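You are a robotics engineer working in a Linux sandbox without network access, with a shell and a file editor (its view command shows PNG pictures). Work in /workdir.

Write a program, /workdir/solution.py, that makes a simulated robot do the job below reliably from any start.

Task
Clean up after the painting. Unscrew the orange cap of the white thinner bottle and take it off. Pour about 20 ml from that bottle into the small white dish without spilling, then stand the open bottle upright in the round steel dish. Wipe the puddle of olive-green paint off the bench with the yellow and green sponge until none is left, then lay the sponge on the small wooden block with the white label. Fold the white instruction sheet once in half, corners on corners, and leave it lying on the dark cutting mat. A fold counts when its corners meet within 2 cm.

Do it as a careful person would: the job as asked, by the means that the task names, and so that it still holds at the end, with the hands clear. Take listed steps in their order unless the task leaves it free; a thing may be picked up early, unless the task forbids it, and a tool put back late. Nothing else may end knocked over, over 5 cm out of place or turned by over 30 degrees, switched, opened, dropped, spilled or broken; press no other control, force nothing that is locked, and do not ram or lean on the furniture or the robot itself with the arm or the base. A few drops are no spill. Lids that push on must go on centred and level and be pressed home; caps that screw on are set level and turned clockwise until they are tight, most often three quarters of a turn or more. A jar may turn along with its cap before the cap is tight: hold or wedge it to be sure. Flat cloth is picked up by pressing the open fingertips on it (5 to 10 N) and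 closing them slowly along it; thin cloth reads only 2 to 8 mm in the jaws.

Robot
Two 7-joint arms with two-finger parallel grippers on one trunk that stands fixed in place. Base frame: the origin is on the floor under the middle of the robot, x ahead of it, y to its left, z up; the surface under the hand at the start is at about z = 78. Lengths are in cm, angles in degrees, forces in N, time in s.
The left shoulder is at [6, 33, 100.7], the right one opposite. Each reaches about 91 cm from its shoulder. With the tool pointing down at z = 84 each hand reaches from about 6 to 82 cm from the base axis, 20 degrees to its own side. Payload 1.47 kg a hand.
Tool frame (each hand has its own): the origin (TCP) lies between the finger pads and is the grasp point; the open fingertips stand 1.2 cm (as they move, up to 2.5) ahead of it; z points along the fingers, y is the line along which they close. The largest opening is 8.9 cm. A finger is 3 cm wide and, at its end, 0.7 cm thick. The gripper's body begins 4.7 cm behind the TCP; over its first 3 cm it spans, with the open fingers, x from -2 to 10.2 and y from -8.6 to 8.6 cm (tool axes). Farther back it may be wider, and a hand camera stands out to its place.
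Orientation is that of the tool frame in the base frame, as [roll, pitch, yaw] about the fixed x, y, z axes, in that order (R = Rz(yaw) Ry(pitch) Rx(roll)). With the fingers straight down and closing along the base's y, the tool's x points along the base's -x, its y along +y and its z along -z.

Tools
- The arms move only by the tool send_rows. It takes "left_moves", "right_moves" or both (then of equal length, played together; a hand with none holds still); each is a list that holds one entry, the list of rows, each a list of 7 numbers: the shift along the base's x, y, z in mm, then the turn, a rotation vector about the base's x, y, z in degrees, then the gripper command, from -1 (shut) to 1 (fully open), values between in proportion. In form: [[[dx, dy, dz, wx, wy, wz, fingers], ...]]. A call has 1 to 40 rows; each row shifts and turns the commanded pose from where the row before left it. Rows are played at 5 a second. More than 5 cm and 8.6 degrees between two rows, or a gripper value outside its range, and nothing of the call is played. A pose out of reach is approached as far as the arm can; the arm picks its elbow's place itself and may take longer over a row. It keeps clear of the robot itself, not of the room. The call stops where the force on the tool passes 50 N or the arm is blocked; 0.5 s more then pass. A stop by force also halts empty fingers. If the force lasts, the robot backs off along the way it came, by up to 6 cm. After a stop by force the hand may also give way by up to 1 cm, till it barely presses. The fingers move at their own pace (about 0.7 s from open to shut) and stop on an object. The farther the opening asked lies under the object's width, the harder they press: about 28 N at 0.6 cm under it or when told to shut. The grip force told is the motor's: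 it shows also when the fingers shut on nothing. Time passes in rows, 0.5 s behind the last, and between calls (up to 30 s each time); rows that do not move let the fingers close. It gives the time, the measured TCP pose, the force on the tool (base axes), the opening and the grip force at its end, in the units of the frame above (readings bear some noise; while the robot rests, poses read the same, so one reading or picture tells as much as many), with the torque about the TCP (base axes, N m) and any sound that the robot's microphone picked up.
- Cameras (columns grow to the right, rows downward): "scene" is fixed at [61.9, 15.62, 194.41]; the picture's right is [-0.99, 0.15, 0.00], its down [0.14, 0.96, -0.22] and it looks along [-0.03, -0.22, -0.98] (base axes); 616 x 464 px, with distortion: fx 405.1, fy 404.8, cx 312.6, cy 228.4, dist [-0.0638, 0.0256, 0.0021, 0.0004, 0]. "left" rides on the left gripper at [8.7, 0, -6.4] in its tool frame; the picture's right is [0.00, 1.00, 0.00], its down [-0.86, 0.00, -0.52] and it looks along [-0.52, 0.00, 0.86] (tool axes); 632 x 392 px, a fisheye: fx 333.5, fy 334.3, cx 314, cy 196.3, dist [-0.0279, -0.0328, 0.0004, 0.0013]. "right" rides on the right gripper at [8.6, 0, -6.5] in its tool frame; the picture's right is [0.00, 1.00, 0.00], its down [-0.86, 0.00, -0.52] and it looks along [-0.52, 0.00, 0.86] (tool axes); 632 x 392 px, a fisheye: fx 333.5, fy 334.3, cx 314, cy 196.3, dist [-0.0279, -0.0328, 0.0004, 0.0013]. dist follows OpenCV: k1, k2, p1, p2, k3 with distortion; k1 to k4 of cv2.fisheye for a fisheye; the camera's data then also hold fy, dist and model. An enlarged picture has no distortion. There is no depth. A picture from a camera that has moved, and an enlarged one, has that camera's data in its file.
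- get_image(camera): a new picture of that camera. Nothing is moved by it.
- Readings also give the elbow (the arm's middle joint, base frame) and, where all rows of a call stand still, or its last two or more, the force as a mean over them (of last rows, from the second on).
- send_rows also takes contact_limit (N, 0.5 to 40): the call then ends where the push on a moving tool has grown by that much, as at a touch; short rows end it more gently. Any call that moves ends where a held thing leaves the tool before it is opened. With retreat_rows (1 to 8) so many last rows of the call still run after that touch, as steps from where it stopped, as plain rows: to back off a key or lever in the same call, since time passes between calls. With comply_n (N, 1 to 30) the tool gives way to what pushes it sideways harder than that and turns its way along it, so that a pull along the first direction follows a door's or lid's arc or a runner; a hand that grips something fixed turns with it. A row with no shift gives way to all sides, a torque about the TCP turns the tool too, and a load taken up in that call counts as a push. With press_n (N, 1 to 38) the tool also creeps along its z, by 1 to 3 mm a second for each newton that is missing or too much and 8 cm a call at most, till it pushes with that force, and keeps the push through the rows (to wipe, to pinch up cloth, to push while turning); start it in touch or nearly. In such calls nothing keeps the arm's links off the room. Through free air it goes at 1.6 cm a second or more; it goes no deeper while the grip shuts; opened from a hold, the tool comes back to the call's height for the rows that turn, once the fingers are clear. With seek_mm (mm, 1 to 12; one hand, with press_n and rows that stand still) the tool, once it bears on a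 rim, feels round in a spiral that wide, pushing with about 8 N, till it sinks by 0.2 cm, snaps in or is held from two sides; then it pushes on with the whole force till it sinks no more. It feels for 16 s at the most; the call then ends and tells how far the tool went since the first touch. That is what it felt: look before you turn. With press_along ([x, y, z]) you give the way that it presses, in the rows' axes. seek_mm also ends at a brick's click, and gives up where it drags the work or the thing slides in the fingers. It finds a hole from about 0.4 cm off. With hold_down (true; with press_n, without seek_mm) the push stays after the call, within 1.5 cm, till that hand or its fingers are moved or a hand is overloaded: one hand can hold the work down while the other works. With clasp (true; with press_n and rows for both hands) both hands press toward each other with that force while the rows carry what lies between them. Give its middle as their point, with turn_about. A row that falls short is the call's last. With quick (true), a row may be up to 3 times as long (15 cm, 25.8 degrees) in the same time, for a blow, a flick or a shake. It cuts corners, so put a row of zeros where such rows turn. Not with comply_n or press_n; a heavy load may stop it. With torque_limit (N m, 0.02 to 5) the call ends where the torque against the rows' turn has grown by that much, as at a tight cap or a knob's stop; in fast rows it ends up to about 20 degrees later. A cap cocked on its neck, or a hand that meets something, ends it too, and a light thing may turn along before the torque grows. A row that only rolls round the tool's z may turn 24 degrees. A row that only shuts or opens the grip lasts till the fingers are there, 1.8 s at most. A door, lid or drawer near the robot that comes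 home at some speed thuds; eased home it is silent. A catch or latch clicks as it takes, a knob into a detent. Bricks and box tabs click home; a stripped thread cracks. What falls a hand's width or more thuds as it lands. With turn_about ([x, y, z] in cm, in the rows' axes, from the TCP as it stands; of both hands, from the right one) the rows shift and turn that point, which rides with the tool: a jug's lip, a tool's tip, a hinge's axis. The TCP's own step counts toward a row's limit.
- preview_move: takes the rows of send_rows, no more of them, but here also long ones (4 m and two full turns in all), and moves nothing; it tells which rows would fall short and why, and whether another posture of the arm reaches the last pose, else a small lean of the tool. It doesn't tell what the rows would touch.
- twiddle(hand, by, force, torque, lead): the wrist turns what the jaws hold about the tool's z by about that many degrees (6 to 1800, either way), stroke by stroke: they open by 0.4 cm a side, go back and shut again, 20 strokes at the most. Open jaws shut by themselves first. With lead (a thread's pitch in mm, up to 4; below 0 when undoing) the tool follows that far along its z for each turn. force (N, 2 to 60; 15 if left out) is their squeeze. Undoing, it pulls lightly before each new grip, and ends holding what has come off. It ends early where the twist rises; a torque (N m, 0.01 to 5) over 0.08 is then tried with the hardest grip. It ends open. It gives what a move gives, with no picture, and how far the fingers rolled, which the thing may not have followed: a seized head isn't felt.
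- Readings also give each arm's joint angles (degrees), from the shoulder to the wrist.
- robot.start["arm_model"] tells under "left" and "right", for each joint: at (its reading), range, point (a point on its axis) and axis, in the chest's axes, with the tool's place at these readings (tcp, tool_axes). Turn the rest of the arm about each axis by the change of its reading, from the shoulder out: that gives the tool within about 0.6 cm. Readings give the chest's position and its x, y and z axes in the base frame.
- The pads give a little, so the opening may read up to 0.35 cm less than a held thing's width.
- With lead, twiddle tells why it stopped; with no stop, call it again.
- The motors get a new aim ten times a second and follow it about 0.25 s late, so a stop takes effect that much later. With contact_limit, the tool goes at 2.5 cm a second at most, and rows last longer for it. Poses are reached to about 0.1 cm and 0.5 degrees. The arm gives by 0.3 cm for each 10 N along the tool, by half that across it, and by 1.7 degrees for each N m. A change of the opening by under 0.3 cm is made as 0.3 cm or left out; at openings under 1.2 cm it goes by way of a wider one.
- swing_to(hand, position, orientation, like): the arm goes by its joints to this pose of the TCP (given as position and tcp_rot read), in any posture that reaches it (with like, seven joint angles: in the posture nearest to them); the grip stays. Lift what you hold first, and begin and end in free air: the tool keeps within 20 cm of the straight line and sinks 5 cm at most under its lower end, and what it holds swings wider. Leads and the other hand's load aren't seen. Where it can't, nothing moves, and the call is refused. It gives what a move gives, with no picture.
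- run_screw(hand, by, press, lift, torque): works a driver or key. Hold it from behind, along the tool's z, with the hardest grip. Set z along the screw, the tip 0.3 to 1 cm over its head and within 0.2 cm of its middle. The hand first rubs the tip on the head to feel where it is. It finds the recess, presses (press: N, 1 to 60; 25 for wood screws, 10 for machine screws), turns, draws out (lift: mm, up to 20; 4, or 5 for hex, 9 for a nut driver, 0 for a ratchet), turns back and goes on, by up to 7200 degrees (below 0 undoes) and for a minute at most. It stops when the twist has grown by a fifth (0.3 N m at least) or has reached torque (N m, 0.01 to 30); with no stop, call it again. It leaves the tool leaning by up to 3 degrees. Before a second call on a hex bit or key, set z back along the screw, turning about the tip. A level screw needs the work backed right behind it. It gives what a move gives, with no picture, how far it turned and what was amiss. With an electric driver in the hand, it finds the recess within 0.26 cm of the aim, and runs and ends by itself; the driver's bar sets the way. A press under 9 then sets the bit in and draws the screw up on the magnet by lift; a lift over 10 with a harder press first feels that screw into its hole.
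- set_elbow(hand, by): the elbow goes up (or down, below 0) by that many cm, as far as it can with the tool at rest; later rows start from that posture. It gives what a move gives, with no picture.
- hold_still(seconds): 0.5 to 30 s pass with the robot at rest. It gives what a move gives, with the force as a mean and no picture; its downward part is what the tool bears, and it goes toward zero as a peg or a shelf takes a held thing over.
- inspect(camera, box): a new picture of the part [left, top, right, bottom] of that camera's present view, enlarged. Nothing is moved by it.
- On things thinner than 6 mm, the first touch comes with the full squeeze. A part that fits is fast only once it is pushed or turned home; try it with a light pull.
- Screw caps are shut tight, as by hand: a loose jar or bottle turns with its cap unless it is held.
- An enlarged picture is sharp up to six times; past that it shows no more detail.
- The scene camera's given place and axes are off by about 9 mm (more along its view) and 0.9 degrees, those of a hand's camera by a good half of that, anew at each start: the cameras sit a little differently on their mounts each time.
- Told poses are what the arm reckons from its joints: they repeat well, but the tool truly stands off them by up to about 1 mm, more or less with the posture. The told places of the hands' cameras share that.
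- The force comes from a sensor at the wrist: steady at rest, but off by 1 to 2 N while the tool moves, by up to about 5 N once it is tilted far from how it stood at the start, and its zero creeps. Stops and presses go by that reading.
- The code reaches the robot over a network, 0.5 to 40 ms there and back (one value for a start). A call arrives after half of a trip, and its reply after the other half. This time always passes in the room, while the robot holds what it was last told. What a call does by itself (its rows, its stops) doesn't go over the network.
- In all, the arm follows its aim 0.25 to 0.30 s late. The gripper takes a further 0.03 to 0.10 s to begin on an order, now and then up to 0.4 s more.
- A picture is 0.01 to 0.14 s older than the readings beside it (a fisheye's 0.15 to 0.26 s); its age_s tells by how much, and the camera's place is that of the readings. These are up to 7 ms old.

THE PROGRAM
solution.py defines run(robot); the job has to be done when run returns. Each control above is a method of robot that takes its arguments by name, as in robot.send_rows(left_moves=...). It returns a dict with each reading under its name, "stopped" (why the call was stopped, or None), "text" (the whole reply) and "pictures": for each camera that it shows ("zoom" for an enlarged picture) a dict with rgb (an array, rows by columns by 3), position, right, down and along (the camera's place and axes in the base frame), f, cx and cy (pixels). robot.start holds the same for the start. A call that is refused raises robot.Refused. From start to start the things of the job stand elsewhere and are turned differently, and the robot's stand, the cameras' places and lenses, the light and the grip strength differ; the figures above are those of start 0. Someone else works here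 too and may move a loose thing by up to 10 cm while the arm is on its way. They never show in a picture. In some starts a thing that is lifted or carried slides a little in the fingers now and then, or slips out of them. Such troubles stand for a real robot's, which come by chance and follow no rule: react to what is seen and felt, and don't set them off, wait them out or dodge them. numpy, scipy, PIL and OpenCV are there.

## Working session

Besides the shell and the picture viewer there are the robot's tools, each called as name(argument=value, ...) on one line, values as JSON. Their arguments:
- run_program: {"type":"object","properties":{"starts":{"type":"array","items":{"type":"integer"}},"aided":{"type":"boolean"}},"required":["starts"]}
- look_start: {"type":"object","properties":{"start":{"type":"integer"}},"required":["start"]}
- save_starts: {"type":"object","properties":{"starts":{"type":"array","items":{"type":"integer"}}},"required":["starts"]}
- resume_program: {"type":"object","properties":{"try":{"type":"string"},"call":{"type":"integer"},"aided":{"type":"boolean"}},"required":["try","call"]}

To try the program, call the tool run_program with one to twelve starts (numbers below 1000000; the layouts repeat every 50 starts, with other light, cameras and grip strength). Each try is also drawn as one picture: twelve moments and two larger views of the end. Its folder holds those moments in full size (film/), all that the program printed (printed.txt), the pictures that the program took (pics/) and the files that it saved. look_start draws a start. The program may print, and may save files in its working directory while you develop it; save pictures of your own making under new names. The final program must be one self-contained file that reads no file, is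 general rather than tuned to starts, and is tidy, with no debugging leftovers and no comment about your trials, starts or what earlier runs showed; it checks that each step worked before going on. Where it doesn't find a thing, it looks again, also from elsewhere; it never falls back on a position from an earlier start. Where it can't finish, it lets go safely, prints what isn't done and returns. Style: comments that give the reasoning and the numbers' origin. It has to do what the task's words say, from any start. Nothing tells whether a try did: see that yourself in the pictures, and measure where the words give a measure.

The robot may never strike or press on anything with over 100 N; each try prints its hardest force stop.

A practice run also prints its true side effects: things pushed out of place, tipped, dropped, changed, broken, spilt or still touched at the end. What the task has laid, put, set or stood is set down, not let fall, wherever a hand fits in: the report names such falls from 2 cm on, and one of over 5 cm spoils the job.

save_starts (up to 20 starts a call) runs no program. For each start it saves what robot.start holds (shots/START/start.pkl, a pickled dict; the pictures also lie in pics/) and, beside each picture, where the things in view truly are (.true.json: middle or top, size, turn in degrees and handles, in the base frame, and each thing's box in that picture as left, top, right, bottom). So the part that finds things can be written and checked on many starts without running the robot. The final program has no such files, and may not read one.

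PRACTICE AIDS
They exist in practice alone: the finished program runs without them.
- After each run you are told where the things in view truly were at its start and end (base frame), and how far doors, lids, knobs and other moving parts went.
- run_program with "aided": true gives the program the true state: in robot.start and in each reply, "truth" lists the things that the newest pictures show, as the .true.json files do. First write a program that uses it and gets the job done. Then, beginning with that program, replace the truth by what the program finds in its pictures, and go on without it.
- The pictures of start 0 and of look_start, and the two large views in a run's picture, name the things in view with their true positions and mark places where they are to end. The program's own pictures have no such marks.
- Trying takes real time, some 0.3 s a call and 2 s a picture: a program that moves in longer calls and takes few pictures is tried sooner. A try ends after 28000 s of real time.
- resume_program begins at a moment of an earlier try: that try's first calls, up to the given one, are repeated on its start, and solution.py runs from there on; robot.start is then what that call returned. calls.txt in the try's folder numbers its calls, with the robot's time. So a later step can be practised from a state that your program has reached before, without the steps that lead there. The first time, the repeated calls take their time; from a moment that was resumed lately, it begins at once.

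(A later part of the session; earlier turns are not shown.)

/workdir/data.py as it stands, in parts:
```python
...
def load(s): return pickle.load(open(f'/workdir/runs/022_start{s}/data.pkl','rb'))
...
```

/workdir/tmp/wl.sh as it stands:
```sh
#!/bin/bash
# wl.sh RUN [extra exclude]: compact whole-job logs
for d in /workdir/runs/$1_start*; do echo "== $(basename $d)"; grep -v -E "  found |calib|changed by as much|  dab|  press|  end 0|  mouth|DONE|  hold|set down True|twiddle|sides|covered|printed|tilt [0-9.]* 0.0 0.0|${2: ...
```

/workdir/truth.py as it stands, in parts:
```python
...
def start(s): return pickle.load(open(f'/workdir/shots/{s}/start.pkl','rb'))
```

run_program(starts=[101,109,154,166,219,226,283,1011])

```text
start 101: the program ran to its end; ended at 570 s after 274 calls; force stops 0; side effects: none; picture: runs/035_start101/film.png
truly, at the start (base frame, cm): thinner bottle middle [42.9, -27.0, 83.8], turned 173.0 degrees; white mixing dish middle [32.6, -21.9, 79.1], turned -138.0 degrees; dish top [45.3, 39.7, 79.4], turned 33.0 degrees; sponge middle [30.8, 33.6, 79.6]; wooden display base middle [33.2, -34.9, 78.9], turned 180.0 degrees; instruction sheet middle [65.7, -2.5, 78.3], its own corners [[50.2, 6.8, 78.0], [51.7, -13.9, 78.0], [81.1, -11.8, 78.3], [79.6, 8.9, 78.4]], 100% lying open; cutting mat top [75.3, -1.2, 78.3], turned -90.0 degrees; thinner cap middle [42.9, -27.0, 89.2], turned 173.0 degrees; timer dial middle [57.5, -38.5, 82.8], turned to 0.0 degrees (shut 0.0, open 355.0); kitchen timer middle [57.5, -38.5, 79.7], turned -90.0 degrees; black computer mouse middle [63.0, -26.9, 80.1], turned -87.0 degrees; left mouse button middle [65.3, -25.0, 81.0], turned to -0.0 degrees (shut 0.0, open 2.0);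 right mouse button middle [65.6, -28.5, 81.0], turned to -0.0 degrees (shut 0.0, open 2.0); steel parts dish middle [45.3, 39.7, 80.1], turned 33.0 degrees
truly, at the end (base frame, cm): thinner bottle middle [45.4, 39.5, 85.2], turned 87.0 degrees; white mixing dish middle [32.6, -21.9, 79.1], turned -138.0 degrees; dish top [45.3, 39.7, 79.4], turned 33.0 degrees; sponge middle [33.3, -34.9, 81.3]; wooden display base middle [33.2, -34.9, 78.9], turned 180.0 degrees; instruction sheet middle [71.8, -4.6, 78.6], its own corners [[77.9, 6.4, 78.6], [79.8, -14.3, 78.4], [79.8, -14.5, 78.3], [78.2, 6.3, 78.4]], 52% lying open; cutting mat top [75.3, -1.2, 78.3], turned -90.0 degrees; thinner cap middle [36.4, 52.5, 78.7], turned 108.0 degrees; steel parts dish middle [45.3, 39.7, 80.1], turned 33.0 degrees; timer dial middle [57.5, -38.5, 82.8], turned to 0.0 degrees (shut 0.0, open 355.0); wooden stirrer middle [55.7, 55.5, 78.1], turned -88.0 degrees; kitchen timer middle [57.5, -38.5, 79.7], turned -90.0 degrees; yellow paint brush middle [59.2, 54.0, 78.2], turned -96.0 degrees; pencil middle [60.0, -62.5, 78.4], turned -2.0 degrees; tweezer leg middle [53.7, -70.9, 78.4], turned to -0.0 degrees (shut 0.0, open 6.0); steel tweezers middle [54.3, -71.7, 78.4], turned -90.0 degrees
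truly, parts that move: timer dial turns from 0 (shut) to 355 (open) degrees: 0 at the start, 0 to 0 on the way, 0 at the end; left mouse button turns from 0 (shut) to 2 (open) degrees: -0 at the start, -0 to -0 on the way, -0 at the end; right mouse button turns from 0 (shut) to 2 (open) degrees: -0 at the start, -0 to -0 on the way, -0 at the end; lamp head turns from -25 (shut) to 45 (open) degrees: 0 at the start, 0 to 0 on the way, 0 at the end; scroll wheel turns from 0 (shut) to 360 (open) degrees: 0 at the start, 0 to 0 on the way, 0 at the end; tweezer leg turns from 0 (shut) to 6 (open) degrees: -0 at the start, -0 to -0 on the way, -0 at the end; nipper handle turns from 0 (shut) to 18 (open) degrees: -0 at the start, -0 to -0 on the way, -0 at the end
The job is done. real 2035

start 109: the program ran to its end; ended at 670 s after 318 calls; force stops 0; side effects: none; picture: runs/035_start109/film.png
truly, at the start (base frame, cm): thinner bottle middle [46.7, -39.6, 83.8], turned -74.0 degrees; white mixing dish middle [47.3, -19.6, 79.1], turned 164.0 degrees; dish top [37.8, 14.2, 79.4], turned -174.0 degrees; sponge middle [25.4, 32.1, 79.6]; wooden display base middle [28.9, -46.2, 78.9], turned -73.0 degrees; instruction sheet middle [65.7, -2.5, 78.3], its own corners [[50.2, 6.8, 78.0], [51.7, -13.9, 78.0], [81.1, -11.8, 78.3], [79.6, 8.9, 78.4]], 100% lying open; cutting mat top [75.3, -1.2, 78.3], turned -90.0 degrees; thinner cap middle [46.7, -39.6, 89.2], turned -74.0 degrees; timer dial middle [57.5, -38.5, 82.8], turned to 0.0 degrees (shut 0.0, open 355.0); kitchen timer middle [57.5, -38.5, 79.7], turned -90.0 degrees; steel parts dish middle [37.8, 14.2, 80.1], turned -174.0 degrees; black computer mouse middle [63.0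, -26.9, 80.1], turned -87.0 degrees; right mouse button middle [65.6, -28.5, 81.0], turned to -0.0 degrees (shut 0.0, open 2.0); left mouse button middle [65.3, -25.0, 81.0], turned to -0.0 degrees (shut 0.0, open 2.0); pencil middle [60.0, -62.5, 78.4], turned -2.0 degrees
truly, at the end (base frame, cm): thinner bottle middle [37.5, 14.1, 85.2], turned -168.0 degrees; white mixing dish middle [47.3, -19.6, 79.1], turned 164.0 degrees; dish top [37.8, 14.2, 79.4], turned -174.0 degrees; sponge middle [29.1, -46.2, 81.3]; wooden display base middle [28.9, -46.2, 78.9], turned -73.0 degrees; instruction sheet middle [71.8, -4.6, 78.5], its own corners [[78.2, 6.2, 78.4], [79.7, -14.4, 78.4], [79.8, -14.4, 78.3], [78.2, 6.3, 78.4]], 52% lying open; cutting mat top [75.3, -1.2, 78.3], turned -90.0 degrees; thinner cap middle [40.0, 44.9, 78.7], turned -123.0 degrees; timer dial middle [57.5, -38.5, 82.8], turned to 0.0 degrees (shut 0.0, open 355.0); wooden stirrer middle [55.7, 55.5, 78.1], turned -88.0 degrees; kitchen timer middle [57.5, -38.5, 79.7], turned -90.0 degrees; yellow paint brush middle [59.2, 54.1, 78.2], turned -96.0 degrees; pencil middle [60.0, -62.5, 78.4], turned -2.0 degrees; tweezer leg middle [53.7, -70.9, 78.4], turned to -0.0 degrees (shut 0.0, open 6.0); steel tweezers middle [54.3, -71.7, 78.4], turned -90.0 degrees; lamp head middle [74.0, 41.8, 117.3], turned to 0.0 degrees (shut -25.0, open 45.0)
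truly, parts that move: timer dial turns from 0 (shut) to 355 (open) degrees: 0 at the start, 0 to 0 on the way, 0 at the end; right mouse button turns from 0 (shut) to 2 (open) degrees: -0 at the start, -0 to -0 on the way, -0 at the end; left mouse button turns from 0 (shut) to 2 (open) degrees: -0 at the start, -0 to -0 on the way, -0 at the end; lamp head turns from -25 (shut) to 45 (open) degrees: 0 at the start, 0 to 0 on the way, 0 at the end; scroll wheel turns from 0 (shut) to 360 (open) degrees: 0 at the start, 0 to 0 on the way, 0 at the end; tweezer leg turns from 0 (shut) to 6 (open) degrees: -0 at the start, -0 to -0 on the way, -0 at the end; nipper handle turns from 0 (shut) to 18 (open) degrees: -0 at the start, -0 to -0 on the way, -0 at the end
The job is done. real 2517

start 154: the program ran to its end; ended at 554 s after 274 calls; force stops 0; side effects: none; picture: runs/035_start154/film.png
truly, at the start (base frame, cm): thinner bottle middle [46.5, -40.8, 83.8], turned 33.0 degrees; white mixing dish middle [44.9, -31.3, 79.1], turned 138.0 degrees; dish top [42.9, 20.2, 79.4], turned 77.0 degrees; sponge middle [46.4, 34.7, 79.6]; wooden display base middle [41.0, -14.9, 78.9], turned 40.0 degrees; instruction sheet middle [65.7, -2.5, 78.3], its own corners [[50.2, 6.8, 78.0], [51.7, -13.9, 78.0], [81.1, -11.8, 78.3], [79.6, 8.9, 78.4]], 100% lying open; cutting mat top [75.3, -1.2, 78.3], turned -90.0 degrees; thinner cap middle [46.5, -40.8, 89.2], turned 33.0 degrees; timer dial middle [57.5, -38.5, 82.8], turned to 0.0 degrees (shut 0.0, open 355.0); kitchen timer middle [57.5, -38.5, 79.7], turned -90.0 degrees; steel parts dish middle [42.9, 20.2, 80.1], turned 77.0 degrees; black computer mouse middle [63.0, -26.9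, 80.1], turned -87.0 degrees; left mouse button middle [65.3, -25.0, 81.0], turned to -0.0 degrees (shut 0.0, open 2.0); right mouse button middle [65.6, -28.5, 81.0], turned to -0.0 degrees (shut 0.0, open 2.0); scroll wheel middle [66.2, -26.8, 80.2], turned to 0.0 degrees (shut 0.0, open 360.0)
truly, at the end (base frame, cm): thinner bottle middle [42.6, 20.3, 85.2], turned -49.0 degrees; white mixing dish middle [44.9, -31.3, 79.1], turned 138.0 degrees; sponge middle [41.0, -14.8, 81.3]; wooden display base middle [41.0, -14.9, 78.9], turned 40.0 degrees; instruction sheet middle [72.6, -4.5, 78.6], its own corners [[78.5, 6.6, 78.5], [80.9, -14.1, 78.5], [81.1, -13.9, 78.3], [78.5, 6.7, 78.4]], 52% lying open; cutting mat top [75.3, -1.2, 78.3], turned -90.0 degrees; thinner cap middle [46.5, 50.8, 78.7], turned 4.0 degrees; timer dial middle [57.5, -38.5, 82.8], turned to 0.0 degrees (shut 0.0, open 355.0); wooden stirrer middle [55.7, 55.5, 78.1], turned -88.0 degrees; kitchen timer middle [57.5, -38.5, 79.7], turned -90.0 degrees; yellow paint brush middle [59.2, 54.0, 78.2], turned -96.0 degrees; pencil middle [60.0, -62.5, 78.4], turned -2.0 degrees; tweezer leg middle [53.7, -70.9, 78.4], turned to -0.0 degrees (shut 0.0, open 6.0); steel tweezers middle [54.3, -71.7, 78.4], turned -90.0 degrees; lamp head middle [74.0, 41.8, 117.3], turned to 0.0 degrees (shut -25.0, open 45.0); blue paint brush middle [63.1, 56.5, 78.3], turned -85.0 degrees
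truly, parts that move: timer dial turns from 0 (shut) to 355 (open) degrees: 0 at the start, 0 to 0 on the way, 0 at the end; left mouse button turns from 0 (shut) to 2 (open) degrees: -0 at the start, -0 to -0 on the way, -0 at the end; right mouse button turns from 0 (shut) to 2 (open) degrees: -0 at the start, -0 to -0 on the way, -0 at the end; scroll wheel turns from 0 (shut) to 360 (open) degrees: 0 at the start, 0 to 0 on the way, 0 at the end; lamp head turns from -25 (shut) to 45 (open) degrees: 0 at the start, 0 to 0 on the way, 0 at the end; tweezer leg turns from 0 (shut) to 6 (open) degrees: -0 at the start, -0 to -0 on the way, -0 at the end; nipper handle turns from 0 (shut) to 18 (open) degrees: -0 at the start, -0 to -0 on the way, -0 at the end
The job is done. real 2032

start 166: the program ran to its end; ended at 526 s after 267 calls; force stops 0; side effects: none; picture: runs/035_start166/film.png
truly, at the start (base frame, cm): thinner bottle middle [26.1, -20.2, 83.8], turned -125.0 degrees; white mixing dish middle [27.1, -4.7, 79.1], turned -45.0 degrees; dish top [46.3, 29.7, 79.4], turned -180.0 degrees; sponge middle [29.8, 34.8, 79.6]; wooden display base middle [35.5, -45.8, 78.9], turned 97.0 degrees; instruction sheet middle [65.7, 2.5, 78.3], its own corners [[50.2, 11.8, 78.0], [51.7, -8.9, 78.0], [81.1, -6.8, 78.3], [79.6, 13.9, 78.4]], 100% lying open; cutting mat top [75.3, 3.8, 78.3], turned -90.0 degrees; thinner cap middle [26.1, -20.2, 89.2], turned -124.0 degrees; timer dial middle [57.5, -33.5, 82.8], turned to 0.0 degrees (shut 0.0, open 355.0); black computer mouse middle [63.0, -21.9, 80.1], turned -87.0 degrees; steel parts dish middle [46.3, 29.7, 80.1], turned -180.0 degrees; kitchen timer middle [57.5, -33.5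, 79.7], turned -90.0 degrees; left mouse button middle [65.3, -20.0, 81.0], turned to -0.0 degrees (shut 0.0, open 2.0); right mouse button middle [65.6, -23.5, 81.0], turned to -0.0 degrees (shut 0.0, open 2.0)
truly, at the end (base frame, cm): thinner bottle middle [46.2, 29.6, 85.2], turned 121.0 degrees; white mixing dish middle [27.1, -4.7, 79.1], turned -45.0 degrees; sponge middle [35.5, -45.8, 81.3]; wooden display base middle [35.5, -45.8, 78.9], turned 97.0 degrees; instruction sheet middle [71.8, 0.2, 78.7], its own corners [[78.1, 11.2, 78.6], [79.8, -9.6, 78.4], [79.8, -9.6, 78.3], [78.2, 11.2, 78.4]], 52% lying open; cutting mat top [75.3, 3.8, 78.3], turned -90.0 degrees; thinner cap middle [39.9, 45.1, 78.7], turned 141.0 degrees; steel parts dish middle [46.3, 29.7, 80.1], turned -180.0 degrees; timer dial middle [57.5, -33.5, 82.8], turned to 0.0 degrees (shut 0.0, open 355.0); wooden stirrer middle [55.7, 60.5, 78.1], turned -88.0 degrees; tweezer leg middle [53.7, -65.9, 78.4], turned to -0.0 degrees (shut 0.0, open 6.0); steel tweezers middle [54.3, -66.7, 78.4], turned -90.0 degrees; pencil middle [60.0, -57.5, 78.4], turned -2.0 degrees; yellow paint brush middle [59.2, 59.1, 78.2], turned -96.0 degrees; kitchen timer middle [57.5, -33.5, 79.7], turned -90.0 degrees; blue paint brush middle [63.1, 61.5, 78.3], turned -85.0 degrees
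truly, parts that move: timer dial turns from 0 (shut) to 355 (open) degrees: 0 at the start, 0 to 0 on the way, 0 at the end; left mouse button turns from 0 (shut) to 2 (open) degrees: -0 at the start, -0 to -0 on the way, -0 at the end; right mouse button turns from 0 (shut) to 2 (open) degrees: -0 at the start, -0 to -0 on the way, -0 at the end; scroll wheel turns from 0 (shut) to 360 (open) degrees: 0 at the start, 0 to 0 on the way, 0 at the end; tweezer leg turns from 0 (shut) to 6 (open) degrees: -0 at the start, -0 to -0 on the way, -0 at the end; nipper handle turns from 0 (shut) to 18 (open) degrees: -0 at the start, -0 to -0 on the way, -0 at the end
The job is done. real 1895

start 219: the program ran to its end; ended at 508 s after 251 calls; force stops 0; side effects: none; picture: runs/035_start219/film.png
truly, at the start (base frame, cm): thinner bottle middle [31.9, -5.9, 83.8], turned -41.0 degrees; white mixing dish middle [28.1, -19.4, 79.1], turned -9.0 degrees; dish top [26.0, 39.1, 79.4], turned -134.0 degrees; sponge middle [39.4, 21.3, 79.6]; wooden display base middle [38.0, -36.9, 78.9], turned 137.0 degrees; instruction sheet middle [60.7, 2.5, 78.3], its own corners [[45.2, 11.8, 78.0], [46.7, -8.9, 78.0], [76.1, -6.8, 78.3], [74.6, 13.9, 78.4]], 100% lying open; cutting mat top [70.3, 3.8, 78.3], turned -90.0 degrees; thinner cap middle [31.9, -5.9, 89.2], turned -41.0 degrees; timer dial middle [52.5, -33.5, 82.8], turned to 0.0 degrees (shut 0.0, open 355.0); black computer mouse middle [58.0, -21.9, 80.1], turned -87.0 degrees; left mouse button middle [60.3, -20.0, 81.0], turned to -0.0 degrees (shut 0.0, open 2.0); right mouse button middle [60.6, -23.5, 81.0], turned to -0.0 degrees (shut 0.0, open 2.0); kitchen timer middle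 [52.5, -33.5, 79.7], turned -90.0 degrees; curved black tubing middle [60.0, 18.8, 78.4]; steel parts dish middle [26.0, 39.1, 80.1], turned -134.0 degrees; narrow sprue middle [64.8, 25.7, 78.7], turned -90.0 degrees
truly, at the end (base frame, cm): thinner bottle middle [25.9, 39.1, 85.2], turned -137.0 degrees; white mixing dish middle [28.1, -19.4, 79.1], turned -9.0 degrees; sponge middle [38.0, -36.9, 81.3]; wooden display base middle [38.0, -36.9, 78.9], turned 137.0 degrees; instruction sheet middle [66.9, 0.5, 78.6], its own corners [[73.1, 11.4, 78.6], [74.9, -9.3, 78.6], [75.0, -9.4, 78.3], [73.3, 11.4, 78.4]], 52% lying open; cutting mat top [70.3, 3.8, 78.3], turned -90.0 degrees; thinner cap middle [39.9, 44.6, 78.7], turned -137.0 degrees; steel parts dish middle [26.0, 39.1, 80.1], turned -134.0 degrees; timer dial middle [52.5, -33.5, 82.8], turned to 0.0 degrees (shut 0.0, open 355.0); wooden stirrer middle [50.7, 60.5, 78.1], turned -88.0 degrees; tweezer leg middle [48.7, -65.9, 78.4], turned to -0.0 degrees (shut 0.0, open 6.0); pencil middle [55.0, -57.5, 78.4], turned -2.0 degrees; steel tweezers middle [49.3, -66.7, 78.4], turned -90.0 degrees; yellow paint brush middle [54.2, 59.0, 78.2], turned -96.0 degrees; kitchen timer middle [52.5, -33.5, 79.7], turned -90.0 degrees; blue paint brush middle [58.1, 61.5, 78.3], turned -85.0 degrees
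truly, parts that move: timer dial turns from 0 (shut) to 355 (open) degrees: 0 at the start, 0 to 0 on the way, 0 at the end; left mouse button turns from 0 (shut) to 2 (open) degrees: -0 at the start, -0 to -0 on the way, -0 at the end; right mouse button turns from 0 (shut) to 2 (open) degrees: -0 at the start, -0 to -0 on the way, -0 at the end; nipper handle turns from 0 (shut) to 18 (open) degrees: -0 at the start, -0 to -0 on the way, -0 at the end; scroll wheel turns from 0 (shut) to 360 (open) degrees: 0 at the start, 0 to 0 on the way, 0 at the end; tweezer leg turns from 0 (shut) to 6 (open) degrees: -0 at the start, -0 to -0 on the way, -0 at the end
The job is done. real 1982

start 226: the program ran to its end; ended at 523 s after 266 calls; force stops 0; side effects: none; picture: runs/035_start226/film.png
truly, at the start (base frame, cm): thinner bottle middle [41.5, -42.8, 83.8], turned 113.0 degrees; white mixing dish middle [40.2, -24.9, 79.1], turned 25.0 degrees; dish top [26.9, 35.3, 79.4], turned -103.0 degrees; sponge middle [32.6, 13.3, 79.6]; wooden display base middle [28.4, -12.2, 78.9], turned 0.0 degrees; instruction sheet middle [60.7, -2.5, 78.3], its own corners [[45.2, 6.8, 78.0], [46.7, -13.9, 78.0], [76.1, -11.8, 78.3], [74.6, 8.9, 78.4]], 100% lying open; cutting mat top [70.3, -1.2, 78.3], turned -90.0 degrees; thinner cap middle [41.5, -42.8, 89.2], turned 113.0 degrees; timer dial middle [52.5, -38.5, 82.8], turned to 0.0 degrees (shut 0.0, open 355.0); kitchen timer middle [52.5, -38.5, 79.7], turned -90.0 degrees; black computer mouse middle [58.0, -26.9, 80.1], turned -87.0 degrees; left mouse button middle [60.3, -25.0, 81.0], turned to -0.0 degrees (shut 0.0, open 2.0); right mouse button middle [60.6, -28.5, 81.0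], turned to -0.0 degrees (shut 0.0, open 2.0); blue sprue nippers middle [70.9, -23.1, 78.7], turned -90.0 degrees; nipper handle middle [70.9, -26.9, 78.7], turned to -0.0 degrees (shut 0.0, open 18.0)
truly, at the end (base frame, cm): thinner bottle middle [26.6, 35.4, 85.2], turned 40.0 degrees; white mixing dish middle [40.2, -24.9, 79.1], turned 25.0 degrees; sponge middle [28.6, -12.5, 81.3]; wooden display base middle [28.5, -12.6, 78.9], turned -3.0 degrees; instruction sheet middle [67.9, -4.4, 78.7], its own corners [[74.2, 6.6, 78.6], [75.7, -14.2, 78.4], [75.8, -14.3, 78.3], [74.5, 6.4, 78.4]], 52% lying open; cutting mat top [70.3, -1.2, 78.3], turned -90.0 degrees; thinner cap middle [40.1, 45.0, 78.7], turned 48.0 degrees; steel parts dish middle [26.9, 35.3, 80.1], turned -103.0 degrees; timer dial middle [52.5, -38.5, 82.8], turned to 0.0 degrees (shut 0.0, open 355.0); wooden stirrer middle [50.7, 55.5, 78.1], turned -88.0 degrees; kitchen timer middle [52.5, -38.5, 79.7], turned -90.0 degrees; yellow paint brush middle [54.2, 54.0, 78.2], turned -96.0 degrees; pencil middle [55.0, -62.5, 78.4], turned -2.0 degrees; blue paint brush middle [58.1, 56.5, 78.3], turned -85.0 degrees; tweezer leg middle [48.7, -70.9, 78.4], turned to -0.0 degrees (shut 0.0, open 6.0); steel tweezers middle [49.3, -71.7, 78.4], turned -90.0 degrees
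truly, parts that move: timer dial turns from 0 (shut) to 355 (open) degrees: 0 at the start, 0 to 0 on the way, 0 at the end; left mouse button turns from 0 (shut) to 2 (open) degrees: -0 at the start, -0 to -0 on the way, -0 at the end; right mouse button turns from 0 (shut) to 2 (open) degrees: -0 at the start, -0 to -0 on the way, -0 at the end; nipper handle turns from 0 (shut) to 18 (open) degrees: -0 at the start, -0 to -0 on the way, -0 at the end; lamp head turns from -25 (shut) to 45 (open) degrees: 0 at the start, 0 to 0 on the way, 0 at the end; scroll wheel turns from 0 (shut) to 360 (open) degrees: 0 at the start, 0 to 0 on the way, 0 at the end; tweezer leg turns from 0 (shut) to 6 (open) degrees: -0 at the start, -0 to -0 on the way, -0 at the end
The job is done. real 1977

start 283: the program ran to its end; ended at 604 s after 286 calls; force stops 0; side effects: none; picture: runs/035_start283/film.png
truly, at the start (base frame, cm): thinner bottle middle [51.6, -49.4, 83.8], turned 138.0 degrees; white mixing dish middle [46.0, -11.6, 79.1], turned -19.0 degrees; dish top [41.9, 34.8, 79.4], turned -165.0 degrees; sponge middle [36.1, 20.4, 79.6]; wooden display base middle [34.2, -47.9, 78.9], turned -149.0 degrees; instruction sheet middle [70.7, -2.5, 78.3], its own corners [[55.2, 6.8, 78.0], [56.7, -13.9, 78.0], [86.1, -11.8, 78.3], [84.6, 8.9, 78.4]], 100% lying open; cutting mat top [80.3, -1.2, 78.3], turned -90.0 degrees; thinner cap middle [51.6, -49.4, 89.2], turned 138.0 degrees; timer dial middle [62.5, -38.5, 82.8], turned to 0.0 degrees (shut 0.0, open 355.0); kitchen timer middle [62.5, -38.5, 79.7], turned -90.0 degrees; black computer mouse middle [68.0, -26.9, 80.1], turned -87.0 degrees; right mouse button middle [70.6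, -28.5, 81.0], turned to -0.0 degrees (shut 0.0, open 2.0)
truly, at the end (base frame, cm): thinner bottle middle [41.6, 34.7, 85.2], turned 76.0 degrees; white mixing dish middle [46.0, -11.6, 79.1], turned -19.0 degrees; sponge middle [34.2, -47.7, 81.3]; wooden display base middle [34.2, -47.9, 78.9], turned -149.0 degrees; instruction sheet middle [74.8, -4.8, 78.5], its own corners [[81.2, 6.1, 78.5], [82.8, -14.6, 78.6], [82.8, -14.6, 78.3], [81.1, 6.2, 78.4]], 51% lying open; cutting mat top [80.3, -1.2, 78.3], turned -90.0 degrees; thinner cap middle [40.1, 51.4, 78.7], turned 105.0 degrees; steel parts dish middle [41.9, 34.8, 80.1], turned -165.0 degrees; timer dial middle [62.5, -38.5, 82.8], turned to 0.0 degrees (shut 0.0, open 355.0); wooden stirrer middle [60.7, 55.5, 78.1], turned -88.0 degrees; kitchen timer middle [62.5, -38.5, 79.7], turned -90.0 degrees; yellow paint brush middle [64.2, 54.1, 78.2], turned -96.0 degrees; tweezer leg middle [58.7, -70.9, 78.4], turned to -0.0 degrees (shut 0.0, open 6.0); steel tweezers middle [59.3, -71.7, 78.4], turned -90.0 degrees; pencil middle [65.0, -62.5, 78.4], turned -2.0 degrees
truly, parts that move: timer dial turns from 0 (shut) to 355 (open) degrees: 0 at the start, 0 to 0 on the way, 0 at the end; right mouse button turns from 0 (shut) to 2 (open) degrees: -0 at the start, -0 to -0 on the way, -0 at the end; lamp head turns from -25 (shut) to 45 (open) degrees: 0 at the start, 0 to 0 on the way, 0 at the end; left mouse button turns from 0 (shut) to 2 (open) degrees: -0 at the start, -0 to -0 on the way, -0 at the end; tweezer leg turns from 0 (shut) to 6 (open) degrees: -0 at the start, -0 to -0 on the way, -0 at the end; scroll wheel turns from 0 (shut) to 360 (open) degrees: 0 at the start, 0 to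 0 on the way, 0 at the end; nipper handle turns from 0 (shut) to 18 (open) degrees: -0 at the start, -0 to -0 on the way, -0 at the end
The job is done. real 2322

start 1011: the program ran to its end; ended at 542 s after 276 calls; force stops 0; side effects: none; picture: runs/035_start1011/film.png
truly, at the start (base frame, cm): thinner bottle middle [44.8, -38.6, 83.8], turned -90.0 degrees; white mixing dish middle [52.3, -21.5, 79.1], turned 158.0 degrees; dish top [43.0, 21.4, 79.4], turned -102.0 degrees; sponge middle [45.5, 41.3, 79.6]; wooden display base middle [34.5, -38.9, 78.9], turned 176.0 degrees; instruction sheet middle [70.7, 2.5, 78.3], its own corners [[55.2, 11.8, 78.0], [56.7, -8.9, 78.0], [86.1, -6.8, 78.3], [84.6, 13.9, 78.4]], 100% lying open; cutting mat top [80.3, 3.8, 78.3], turned -90.0 degrees; thinner cap middle [44.8, -38.6, 89.2], turned -90.0 degrees; steel parts dish middle [43.0, 21.4, 80.1], turned -102.0 degrees; timer dial middle [62.5, -33.5, 82.8], turned to 0.0 degrees (shut 0.0, open 355.0); kitchen timer middle [62.5, -33.5, 79.7], turned -90.0 degrees; black computer mouse middle [68.0, -21.9, 80.1], turned -87.0 degrees; right mouse button middle [70.6, -23.5, 81.0], turned to -0.0 degrees (shut 0.0, open 2.0); left mouse button middle [70.3, -20.0, 81.0], turned to -0.0 degrees (shut 0.0, open 2.0)
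truly, at the end (base frame, cm): thinner bottle middle [42.9, 21.2, 85.2], turned -174.0 degrees; white mixing dish middle [52.3, -21.5, 79.1], turned 158.0 degrees; sponge middle [34.7, -39.0, 81.3]; wooden display base middle [34.5, -38.9, 78.9], turned 176.0 degrees; instruction sheet middle [74.7, 0.3, 78.6], its own corners [[80.9, 11.3, 78.5], [82.7, -9.4, 78.4], [82.7, -9.5, 78.3], [81.1, 11.2, 78.4]], 52% lying open; cutting mat top [80.3, 3.8, 78.3], turned -90.0 degrees; thinner cap middle [39.9, 54.0, 78.7], turned -124.0 degrees; steel parts dish middle [43.0, 21.4, 80.1], turned -102.0 degrees; wooden stirrer middle [60.7, 60.5, 78.1], turned -88.0 degrees; timer dial middle [62.5, -33.5, 82.8], turned to 0.0 degrees (shut 0.0, open 355.0); tweezer leg middle [58.7, -65.9, 78.4], turned to -0.0 degrees (shut 0.0, open 6.0); steel tweezers middle [59.3, -66.7, 78.4], turned -90.0 degrees; pencil middle [65.0, -57.5, 78.4], turned -2.0 degrees; kitchen timer middle [62.5, -33.5, 79.7], turned -90.0 degrees; yellow paint brush middle [64.2, 59.0, 78.2], turned -96.0 degrees
truly, parts that move: timer dial turns from 0 (shut) to 355 (open) degrees: 0 at the start, 0 to 0 on the way, 0 at the end; right mouse button turns from 0 (shut) to 2 (open) degrees: -0 at the start, -0 to -0 on the way, -0 at the end; left mouse button turns from 0 (shut) to 2 (open) degrees: -0 at the start, -0 to -0 on the way, -0 at the end; scroll wheel turns from 0 (shut) to 360 (open) degrees: 0 at the start, 0 to 0 on the way, 0 at the end; tweezer leg turns from 0 (shut) to 6 (open) degrees: -0 at the start, -0 to -0 on the way, -0 at the end; lamp head turns from -25 (shut) to 45 (open) degrees: 0 at the start, 0 to 0 on the way, 0 at the end; nipper handle turns from 0 (shut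) to 18 (open) degrees: -0 at the start, -0 to -0 on the way, -0 at the end
The job is done. real 2067
```

```bash
cd /workdir; tmp/wl.sh 035
```

```text
== 035_start101
87.0|7.9|2.13 87.5|10.9|3.1 88.0|14.4|1.82 88.5|17.3|1.74 
 settled 19.42
 paint 0 71.13 289.2
 plan 0 ( 37.48 1.47 ) ( 38.48 -3.03 ) ( 37.73 5.22 ) 
 paint 1 0.21 354.6
 plan 30 ( 41.73 -2.78 ) 
 paint 2 0.09 384.0
 plan 30 ( 41.23 -2.03 ) 
 paint 3 0.0 412.9
 lying (( 33.29 -34.94 89.56 ) (0.93)) 33.25 -34.91 -89.72 
 plan 0 2.5 0 46
 mismatch 0.12
The job is done.
== 035_start1011
85.0|3.8|1.09 85.5|5.2|1.49 86.0|6.4|0.75 86.5|10.6|1.54 87.0|13.6|2.06 87.5|14.9|1.27 88.0|17.0|0.97 88.5|17.3|0.67 89.0|20.8|1.1 
 settled 24.62
 paint 0 48.76 289.4
 plan 30 ( 42.49 7.04 ) ( 44.49 2.54 ) ( 42.74 10.79 ) ( 36.24 3.29 ) 
 paint 1 0.25 362.1
 plan 30 ( 46.74 5.29 ) 
 paint 2 0.0 388.5
 lying (( 34.66 -39.15 86.33 ) (0.95)) 34.53 -38.99 -93.82 
 plan 1 2.5 0 46
 mismatch 0.32
The job is done.
== 035_start109
88.0|2.1|0.61 88.5|4.3|1.19 89.0|4.5|0.66 89.5|10.6|1.71 90.0|10.6|1.65 90.5|11.6|0.29 91.0|16.8|1.76 
 settled 18.35
 paint 0 72.38 310.0
 plan 0 ( 37.83 1.55 ) ( 39.08 -2.7 ) ( 37.83 3.55 ) 
 paint 1 1.21 368.5
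 plan -90 ( 36.08 3.8 ) ( 38.83 -5.45 ) 
 paint 2 0.07 408.9
 plan 30 ( 37.58 -3.95 ) 
 paint 3 0.08 438.9
 plan 30 ( 42.08 -0.7 ) 
 paint 4 0.07 465.8
 plan 30 ( 38.08 -3.45 ) 
 paint 5 0.06 492.3
 plan 30 ( 43.08 -1.45 ) 
 paint 6 0.0 518.0
 lying (( 29.19 -46.23 16.91 ) (0.93)) 28.95 -46.2 17.33 
 plan 0 2.5 0 46
 mismatch 0.59
The job is done.
== 035_start154
86.0|4.3|1.19 86.5|6.2|1.77 87.0|8.4|1.14 87.5|11.1|1.33 88.0|16.2|2.19 
 settled 18.35
 paint 0 27.24 293.9
 plan 30 ( 37.74 2.02 ) ( 40.49 -1.73 ) ( 34.74 4.52 ) ( 36.74 2.27 ) 
 paint 1 0.18 367.3
 plan 30 ( 41.49 -0.98 ) 
 paint 2 0.0 396.3
 lying (( 41.07 -14.91 131.21 ) (0.83)) 40.94 -14.83 130.2 
 plan 0 2.5 -30 46
 mismatch 0.10
The job is done.
== 035_start166
88.0|6.9|2.03 88.5|11.9|3.49 89.0|14.4|2.21 89.5|14.4|0.75 90.0|17.6|0.9 
 settled 19.42
 paint 0 70.13 263.0
 plan 0 ( 37.49 6.56 ) ( 38.74 2.31 ) ( 37.74 10.31 ) 
 paint 1 0.04 322.3
 plan 30 ( 41.99 3.56 ) 
 paint 2 0.02 349.0
 plan 30 ( 37.74 0.56 ) 
 paint 3 0.0 375.1
 lying (( 35.58 -45.83 6.79 ) (0.85)) 35.41 -45.82 187.28 
 plan 0 2.5 0 46
 mismatch 0.19
The job is done.
== 035_start219
88.0|7.4|2.05 88.5|9.9|2.66 89.0|10.9|0.96 89.5|12.4|0.7 90.0|13.9|0.85 90.5|18.1|1.54 
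 settled 22.40
 paint 0 71.22 244.9
 plan 0 ( 32.58 6.57 ) ( 33.83 2.32 ) ( 32.83 10.32 ) 
 paint 1 0.06 303.9
 plan 30 ( 37.58 2.82 ) 
 paint 2 0.25 329.8
 plan 30 ( 32.08 0.82 ) 
 paint 3 0.0 355.4
 lying (( 38.17 -36.75 47.51 ) (0.84)) 38.05 -36.88 227.55 
 plan 0 2.5 0 46
 mismatch 6.32e-14
The job is done.
== 035_start226
88.0|5.7|1.63 88.5|11.1|3.27 89.0|11.1|1.54 89.5|11.1|0.0 90.0|14.7|1.02 90.5|16.0|1.39 91.0|16.0|0.38 91.5|20.2|1.21 
 settled 22.96
 paint 0 71.14 269.2
 plan 60 ( 32.46 2.07 ) ( 34.96 -0.43 ) ( 28.96 3.07 ) ( 33.71 3.82 ) 
 paint 1 0.28 341.3
 plan 30 ( 39.21 -1.68 ) 
 paint 2 0.0 369.9
 lying (( 28.61 -12.28 89.77 ) (0.87)) 28.53 -12.48 87.18 
 plan -1 2.5 0 46
 mismatch 0.09
The job is done.
== 035_start283
86.0|4.3|1.19 86.5|10.1|2.81 87.0|11.6|2.1 87.5|11.6|0.43 88.0|15.2|1.02 88.5|15.5|1.07 89.0|17.6|0.64 
 settled 21.58
 paint 0 70.25 276.6
 plan 0 ( 42.49 1.52 ) ( 43.74 -2.73 ) ( 42.74 5.27 ) 
 paint 1 0.15 337.4
 plan 30 ( 45.74 -1.98 ) 
 paint 2 0.27 366.1
 plan 30 ( 41.74 -3.98 ) 
 paint 3 0.06 394.4
 plan 30 ( 45.74 -0.73 ) 
 paint 4 0.07 422.3
 plan 30 ( 41.74 -3.73 ) 
 paint 5 0.0 449.7
 lying (( 34.23 -47.79 122.08 ) (0.87)) 34.22 -47.91 -58.78 
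 plan 1 2.5 -20 46
 mismatch 0.49
The job is done.
```

```bash
cd /workdir; cat > tmp/moved.py <<'EOF'
import glob,re,sys,numpy as np
n=0
for f in sorted(glob.glob('runs/*/log.txt')):
    if len(sys.argv)>1 and not any(('runs/'+a) in f for a in sys.argv[1:]): continue
    last={}; n+=1
    for l in open(f):
        m=re.match(r'  found (.*?) \[\s*([-\d.e]+)\s+([-\d.e]+)\s+([-\d.e]+)\s*\] (.*)',l)
        if m:
            k=m.group(1); p=np.array([float(m.group(i)) for i in (2,3)])
            if k in last and np.linalg.norm(p-last[k])>1.2: print(f,k,last[k],p,m.group(5)[:60])
            last[k]=p
        if 'SLIP' in l: print(f,l.strip()[:150])
print(n)
EOF
python tmp/moved.py | cut -c1-150 | tail -40; python - <<'EOF'
import pickle,numpy as np
tr=pickle.load(open('runs/035_start101/trace.pkl','rb'))
np.set_printoptions(precision=3,suppress=True,linewidth=200)
for t in tr:
    if t[1]=='right' and 90<t[2]<235: print(t[0],t[2],t[3],t[7],t[8],t[10])
EOF
```

```text
runs/025_start9/log.txt sponge [25.35 32.16] [29.09 23.43] [np.float64(0.96)]
runs/031_start0/log.txt sheet [70.84  2.29] [69.08  0.26] [np.float64(0.42), np.float64(0.31), np.float64(0.26)]
runs/031_start0/log.txt sheet [69.17  0.26] [81.28  0.48] [np.float64(0.39), np.float64(0.31)]
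runs/031_start0/log.txt sheet [81.28  0.48] [77.   0.3] [np.float64(0.29), np.float64(0.23)]
runs/031_start0/log.txt sheet [77.   0.3] [74.57  0.26] [np.float64(0.3), np.float64(0.26)]
runs/031_start0/log.txt sheet [74.57  0.26] [72.19  0.19] [np.float64(0.29), np.float64(0.27), np.float64(0.27)]
runs/031_start2/log.txt sheet [71.11  2.49] [67.34 -0.07] [np.float64(0.63), np.float64(0.36), np.float64(0.31), np.fl
runs/031_start2/log.txt sheet [67.86 -0.09] [70.29 -0.78] [np.float64(0.55), np.float64(0.23)]
runs/031_start33/log.txt sheet [70.78 -2.61] [78.96 -5.27] [np.float64(0.44), np.float64(0.43)]
runs/031_start33/log.txt sheet [78.96 -5.27] [73.5  -5.57] [np.float64(0.62), np.float64(0.31), np.float64(0.28)]
runs/031_start33/log.txt sheet [73.68 -5.52] [71.79 -5.24] [np.float64(0.25)]
runs/031_start33/log.txt sheet [71.79 -5.24] [75.74 -5.72] [np.float64(0.27)]
runs/031_start4/log.txt sheet [65.58 -2.58] [67.64 -5.36] [np.float64(0.56), np.float64(0.29), np.float64(0.27)]
runs/032_start2/log.txt sheet [71.11  2.44] [ 7.076e+01 -4.000e-02] [np.float64(0.49), np.float64(0.3)]
runs/032_start8/log.txt sheet [65.66  7.54] [66.15  4.99] [np.float64(0.68), np.float64(0.34), np.float64(0.3)]
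runs/033_start1/log.txt cap [ 42.89 -27.11] [ 39.88 -17.35] [np.float64(0.95)]
runs/033_start12/log.txt cap [ 46.42 -40.67] [ 46.25 -12.01] [np.float64(0.94)]
runs/033_start12/log.txt sheet [70.64 -2.36] [71.89 -4.96] [np.float64(0.61), np.float64(0.32)]
runs/033_start23/log.txt cap [ 46.91 -38.71] [ 36.95 -19.44] [np.float64(0.95)]
runs/033_start23/log.txt sheet [65.63  2.5 ] [67.   -0.22] [np.float64(0.66), np.float64(0.38), np.float64(0.34), np.fl
runs/033_start9/log.txt cap [ 46.67 -39.66] [ 36.8  -19.33] [np.float64(0.95)]
runs/033_start9/log.txt sponge [25.33 32.17] [29.43 24.57] [np.float64(0.95)]
runs/034_start12/log.txt cap [ 46.47 -40.63] [ 46.32 -12.06] [np.float64(0.95)]
runs/034_start23/log.txt cap [ 46.88 -38.71] [ 37.05 -19.53] [np.float64(0.91)]
runs/034_start23/log.txt sponge [27.41 36.11] [31.58 22.41] [np.float64(0.95)]
runs/034_start36/log.txt sponge [38.34 41.14] [30.28 18.2 ] [np.float64(0.91)]
runs/035_start101/log.txt cap [ 42.9  -27.06] [ 39.96 -17.45] [np.float64(0.94)]
runs/035_start101/log.txt sponge [30.71 33.56] [35.01 20.47] [np.float64(0.95)]
runs/035_start1011/log.txt cap [ 44.73 -38.72] [ 37.33 -19.03] [np.float64(0.86)]
runs/035_start1011/log.txt sponge [45.53 41.36] [50.06 -4.11] [np.float64(0.95)]
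runs/035_start109/log.txt cap [ 46.67 -39.61] [ 37.2  -19.35] [np.float64(0.89)]
runs/035_start109/log.txt sponge [25.41 32.26] [28.96 23.88] [np.float64(0.96)]
runs/035_start154/log.txt cap [ 46.47 -40.81] [46.03 -5.56] [np.float64(0.97)]
runs/035_start154/log.txt sponge [46.49 34.65] [45.13  8.99] [np.float64(0.95)]
runs/035_start166/log.txt sponge [29.82 34.85] [31.65 22.44] [np.float64(0.94)]
runs/035_start226/log.txt cap [ 41.56 -42.77] [ 29.37 -24.09] [np.float64(0.84)]
runs/035_start283/log.txt cap [ 51.66 -49.5 ] [ 36.85 -19.53] [np.float64(0.88)]
52
inspect 138.3 [51.89 12.07 98.37] (4.28, 27.4) [ 0.7  0.  -0.9] picture
send_rows 141.8 [52.08 11.93 97.95] (4.28, 28.2) [ 0.6  0.1 -0.6] send
send_rows 146.7 [ 24.43 -28.95  90.23] (4.28, 27.6) [ 0.7  0.2 -0.8] send
get_image 146.7 [ 24.43 -28.95  90.23] (4.28, 27.6) [ 0.7  0.2 -0.8] picture
send_rows 148.6 [ 33.62 -27.24  88.07] (4.28, 27.7) [ 0.8 -0.1 -0.7] send
send_rows 151.4 [ 33.5  -28.05  84.99] (4.28, 28.1) [ 0.3 -0.2 -0.9] send
inspect 151.4 [ 33.5  -28.05  84.99] (4.28, 28.1) [ 0.3 -0.2 -0.9] picture
send_rows 153.2 [ 33.76 -28.35  84.89] (4.28, 27.2) [ 0.8  0.4 -0.8] send
inspect 153.2 [ 33.76 -28.35  84.89] (4.28, 27.2) [ 0.8  0.4 -0.8] picture
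send_rows 155.2 [ 33.67 -28.44  84.7 ] (4.28, 27.8) [ 0.5 -0.1 -0.7] send
inspect 155.2 [ 33.67 -28.44  84.7 ] (4.28, 27.8) [ 0.5 -0.1 -0.7] picture
send_rows 157.2 [ 33.7  -28.47  84.58] (4.28, 26.9) [ 0.1  0.2 -1.1] send
inspect 157.2 [ 33.7  -28.47  84.58] (4.28, 26.9) [ 0.1  0.2 -1.1] picture
send_rows 159.2 [ 33.71 -28.48  84.12] (4.28, 26.9) [ 0.2  0.1 -1. ] send
inspect 159.2 [ 33.71 -28.48  84.12] (4.28, 26.9) [ 0.2  0.1 -1. ] picture
send_rows 161.2 [ 33.73 -28.45  83.96] (4.28, 28.1) [ 0.3  0.  -0.8] send
inspect 161.2 [ 33.73 -28.45  83.96] (4.28, 28.1) [ 0.3  0.  -0.8] picture
send_rows 163.0 [ 33.75 -28.54  83.87] (4.28, 27.4) [ 0.5 -0.4 -0.9] send
inspect 163.0 [ 33.75 -28.54  83.87] (4.28, 27.4) [ 0.5 -0.4 -0.9] picture
send_rows 164.8 [ 33.77 -28.53  83.87] (4.28, 27.6) [ 0.7 -0.4 -0.8] send
inspect 164.8 [ 33.77 -28.53  83.87] (4.28, 27.6) [ 0.7 -0.4 -0.8] picture
send_rows 166.7 [ 33.66 -28.51  83.94] (4.28, 27.3) [ 0.2  0.  -0.8] send
inspect 166.7 [ 33.66 -28.51  83.94] (4.28, 27.3) [ 0.2  0.  -0.8] picture
send_rows 168.5 [ 33.69 -28.51  83.97] (4.28, 27.1) [ 0.1 -0.3 -0.9] send
inspect 168.5 [ 33.69 -28.51  83.97] (4.28, 27.1) [ 0.1 -0.3 -0.9] picture
send_rows 170.2 [ 33.69 -28.59  83.9 ] (4.28, 27.1) [ 0.1  0.2 -0.9] send
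inspect 170.2 [ 33.69 -28.59  83.9 ] (4.28, 27.1) [ 0.1  0.2 -0.9] picture
send_rows 172.0 [ 33.77 -28.43  84.34] (4.28, 27.2) [ 0.1  0.3 -1. ] send
inspect 172.0 [ 33.77 -28.43  84.34] (4.28, 27.2) [ 0.1  0.3 -1. ] picture
send_rows 173.8 [ 33.67 -28.53  84.2 ] (4.28, 27.7) [ 0.1  0.  -0.6] send
inspect 173.8 [ 33.67 -28.53  84.2 ] (4.28, 27.7) [ 0.1  0.  -0.6] picture
send_rows 175.7 [ 33.78 -28.5   84.4 ] (4.28, 27.3) [ 0.2 -0.1 -1. ] send
inspect 175.7 [ 33.78 -28.5   84.4 ] (4.28, 27.3) [ 0.2 -0.1 -1. ] picture
send_rows 177.5 [ 33.66 -28.47  84.5 ] (4.28, 27.3) [ 0.4  0.1 -0.9] send
inspect 177.5 [ 33.66 -28.47  84.5 ] (4.28, 27.3) [ 0.4  0.1 -0.9] picture
send_rows 179.2 [ 33.66 -28.47  84.48] (4.28, 27.6) [ 0.3 -0.1 -1.1] send
inspect 179.2 [ 33.66 -28.47  84.48] (4.28, 27.6) [ 0.3 -0.1 -1.1] picture
send_rows 181.1 [ 33.75 -28.44  84.65] (4.28, 27.3) [ 0.3  0.  -0.7] send
inspect 181.1 [ 33.75 -28.44  84.65] (4.28, 27.3) [ 0.3  0.  -0.7] picture
send_rows 182.9 [ 33.75 -28.42  84.63] (4.28, 27.1) [ 0.2  0.  -0.9] send
inspect 182.9 [ 33.75 -28.42  84.63] (4.28, 27.1) [ 0.2  0.  -0.9] picture
send_rows 185.5 [ 33.71 -28.52  83.69] (4.28, 27.1) [ 0.5 -0.3 -0.8] send
inspect 185.5 [ 33.71 -28.52  83.69] (4.28, 27.1) [ 0.5 -0.3 -0.8] picture
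send_rows 192.8 [ 33.61 -27.38  92.22] (4.28, 26.9) [ 0.3 -0.1 -0.6] send
send_rows 197.2 [52.13 11.97 97.91] (4.28, 26.9) [ 0.7 -0.2 -0.7] send
send_rows 199.9 [52.   11.84 97.97] (4.28, 27.8) [ 0.4  0.2 -0.5] send
inspect 199.9 [52.   11.84 97.97] (4.28, 27.8) [ 0.4  0.2 -0.5] picture
send_rows 201.7 [51.89 12.22 97.86] (4.28, 27.0) [ 0.3  0.3 -0.8] send
send_rows 208.8 [51.9  12.24 97.88] (8.88, 0.0) [0.3 0.3 0.2] send
send_rows 210.3 [50.62  5.32 97.85] (8.88, 0.1) [ 0.3  0.4 -0.1] send
send_rows 213.3 [ 42.03 -25.04 107.98] (8.88, 0.1) [0.8 0.  0. ] send
send_rows 216.1 [ 33.97 -49.98 108.06] (8.88, 0.0) [ 0.2  0.  -0.2] send
```

```bash
cd /workdir; python - <<'EOF'
import glob,re,pickle,numpy as np
T=pickle.load(open('tmp/alltruth.pkl','rb'))
print(type(T), list(T)[:3])
t=T[1]; print(type(t)); 
for x in (t.values() if isinstance(t,dict) else t):
    if any(k in str(x)[:80] for k in ('bottle','white mixing','paint ','spill','puddle')): print(x)
names={'cap':'thinner bottle','white dish':'white mixing dish','steel dish':'steel parts dish','sponge':'sponge','block':'wooden display base','sheet':'instruction sheet'}
worst={}
for f in sorted(glob.glob('runs/*/log.txt')):
    s=int(re.search(r'start(\d+)',f).group(1))%50
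    tt=T[s] if isinstance(T[s],dict) else {x['name']:x for x in T[s]}
    seen=set()
    for l in open(f):
        m=re.match(r'  found (.*?) \[\s*([-\d.e+]+)\s+([-\d.e+]+)\s+([-\d.e+]+)\s*\] (.*)',l)
        if m and m.group(1) not in seen and names.get(m.group(1)) in tt:
            k=m.group(1); seen.add(k); p=np.array([float(m.group(i)) for i in (2,3)])
            e=np.linalg.norm(p-np.array(tt[names[k]]['middle'])[:2]); worst.setdefault(k,[]).append(e)
            if e>0.8: print(f,k,p,tt[names[k]]['middle'])
print({k:(len(v),round(max(v),2)) for k,v in worst.items()})
EOF
ls runs | wc -l; cat runs/035_start101/printed.txt | head; ls runs/035_start101
```

```text
<class 'dict'> [0, 1, 2]
<class 'dict'>
{'name': 'thinner bottle', 'centre': [42.9, -27.0, 83.8], 'size': [4.4, 4.4, 11.6], 'yaw': 173.0, 'tilt': 0, 'foot_top_z': [78.0, 89.6], 'box': [23, 136, 76, 192]}
{'name': 'white mixing dish', 'centre': [32.6, -21.9, 79.1], 'size': [6.8, 6.6, 2.3], 'yaw': -138.0, 'tilt': 0, 'foot_top_z': [78.0, 80.3], 'box': [44, 48, 95, 113]}
88
The job is done. real 2035
calls.txt
film
film.png
log.pkl
log.txt
pics
printed.txt
solution.py
trace.pklTraceback (most recent call last):
  File "<stdin>", line 17, in <module>
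KeyError: 'middle'
```

```bash
cd /workdir; python - <<'EOF'
import glob,re,pickle,numpy as np
T=pickle.load(open('tmp/alltruth.pkl','rb'))
names={'cap':'thinner bottle','white dish':'white mixing dish','steel dish':'steel parts dish','sponge':'sponge','block':'wooden display base','sheet':'instruction sheet'}
worst={}
for f in sorted(glob.glob('runs/*/log.txt')):
    s=int(re.search(r'start(\d+)',f).group(1))%50
    tt=T[s]
    seen=set()
    for l in open(f):
        m=re.match(r'  found (.*?) \[\s*([-\d.e+]+)\s+([-\d.e+]+)\s+([-\d.e+]+)\s*\] (.*)',l)
        if m and m.group(1) not in seen and names.get(m.group(1)) in tt:
            k=m.group(1); seen.add(k); p=np.array([float(m.group(i)) for i in (2,3)])
            e=np.linalg.norm(p-np.array(tt[names[k]]['centre'])[:2]); worst.setdefault(k,[]).append(e)
            if e>0.8: print(f,k,p,tt[names[k]]['centre'])
print({k:(len(v),round(max(v),2)) for k,v in worst.items()})
EOF
grep -l -i -E "left the|slid|slip" runs/*/calls.txt runs/*/printed.txt runs/*/log.txt | head; head -30 runs/035_start101/calls.txt | cut -c1-200
```

```text
{'cap': (44, np.float64(0.31)), 'white dish': (44, np.float64(0.36)), 'steel dish': (33, np.float64(0.48)), 'sponge': (44, np.float64(0.3)), 'block': (44, np.float64(0.31)), 'sheet': (44, np.float64(0.26))}
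runs/006_start1/printed.txt
runs/010_start1/printed.txt
runs/012_start1/printed.txt
runs/014_start1/printed.txt
runs/017_start4/printed.txt
runs/025_start0/log.txt
runs/025_start5/log.txt
runs/027_start0/log.txt
runs/027_start1/log.txt
runs/027_start4/log.txt
1 1.6 s send_rows
2 2.1 s get_image
3 3.1 s send_rows
4 3.5 s get_image
5 6.4 s send_rows
6 6.8 s get_image
7 10.0 s send_rows
8 10.5 s get_image
9 12.9 s send_rows
10 15.8 s send_rows
11 16.2 s get_image
12 19.4 s send_rows
13 19.9 s get_image
14 22.3 s send_rows
15 30.6 s send_rows
16 32.8 s send_rows
17 33.6 s send_rows
18 34.0 s get_image
19 34.9 s send_rows
20 39.1 s send_rows
21 40.9 s send_rows
22 41.7 s send_rows
23 43.3 s send_rows
24 44.1 s send_rows
25 46.4 s send_rows
26 47.8 s send_rows
27 49.0 s send_rows
28 50.2 s send_rows
29 53.0 s send_rows
30 57.9 s send_rows
```

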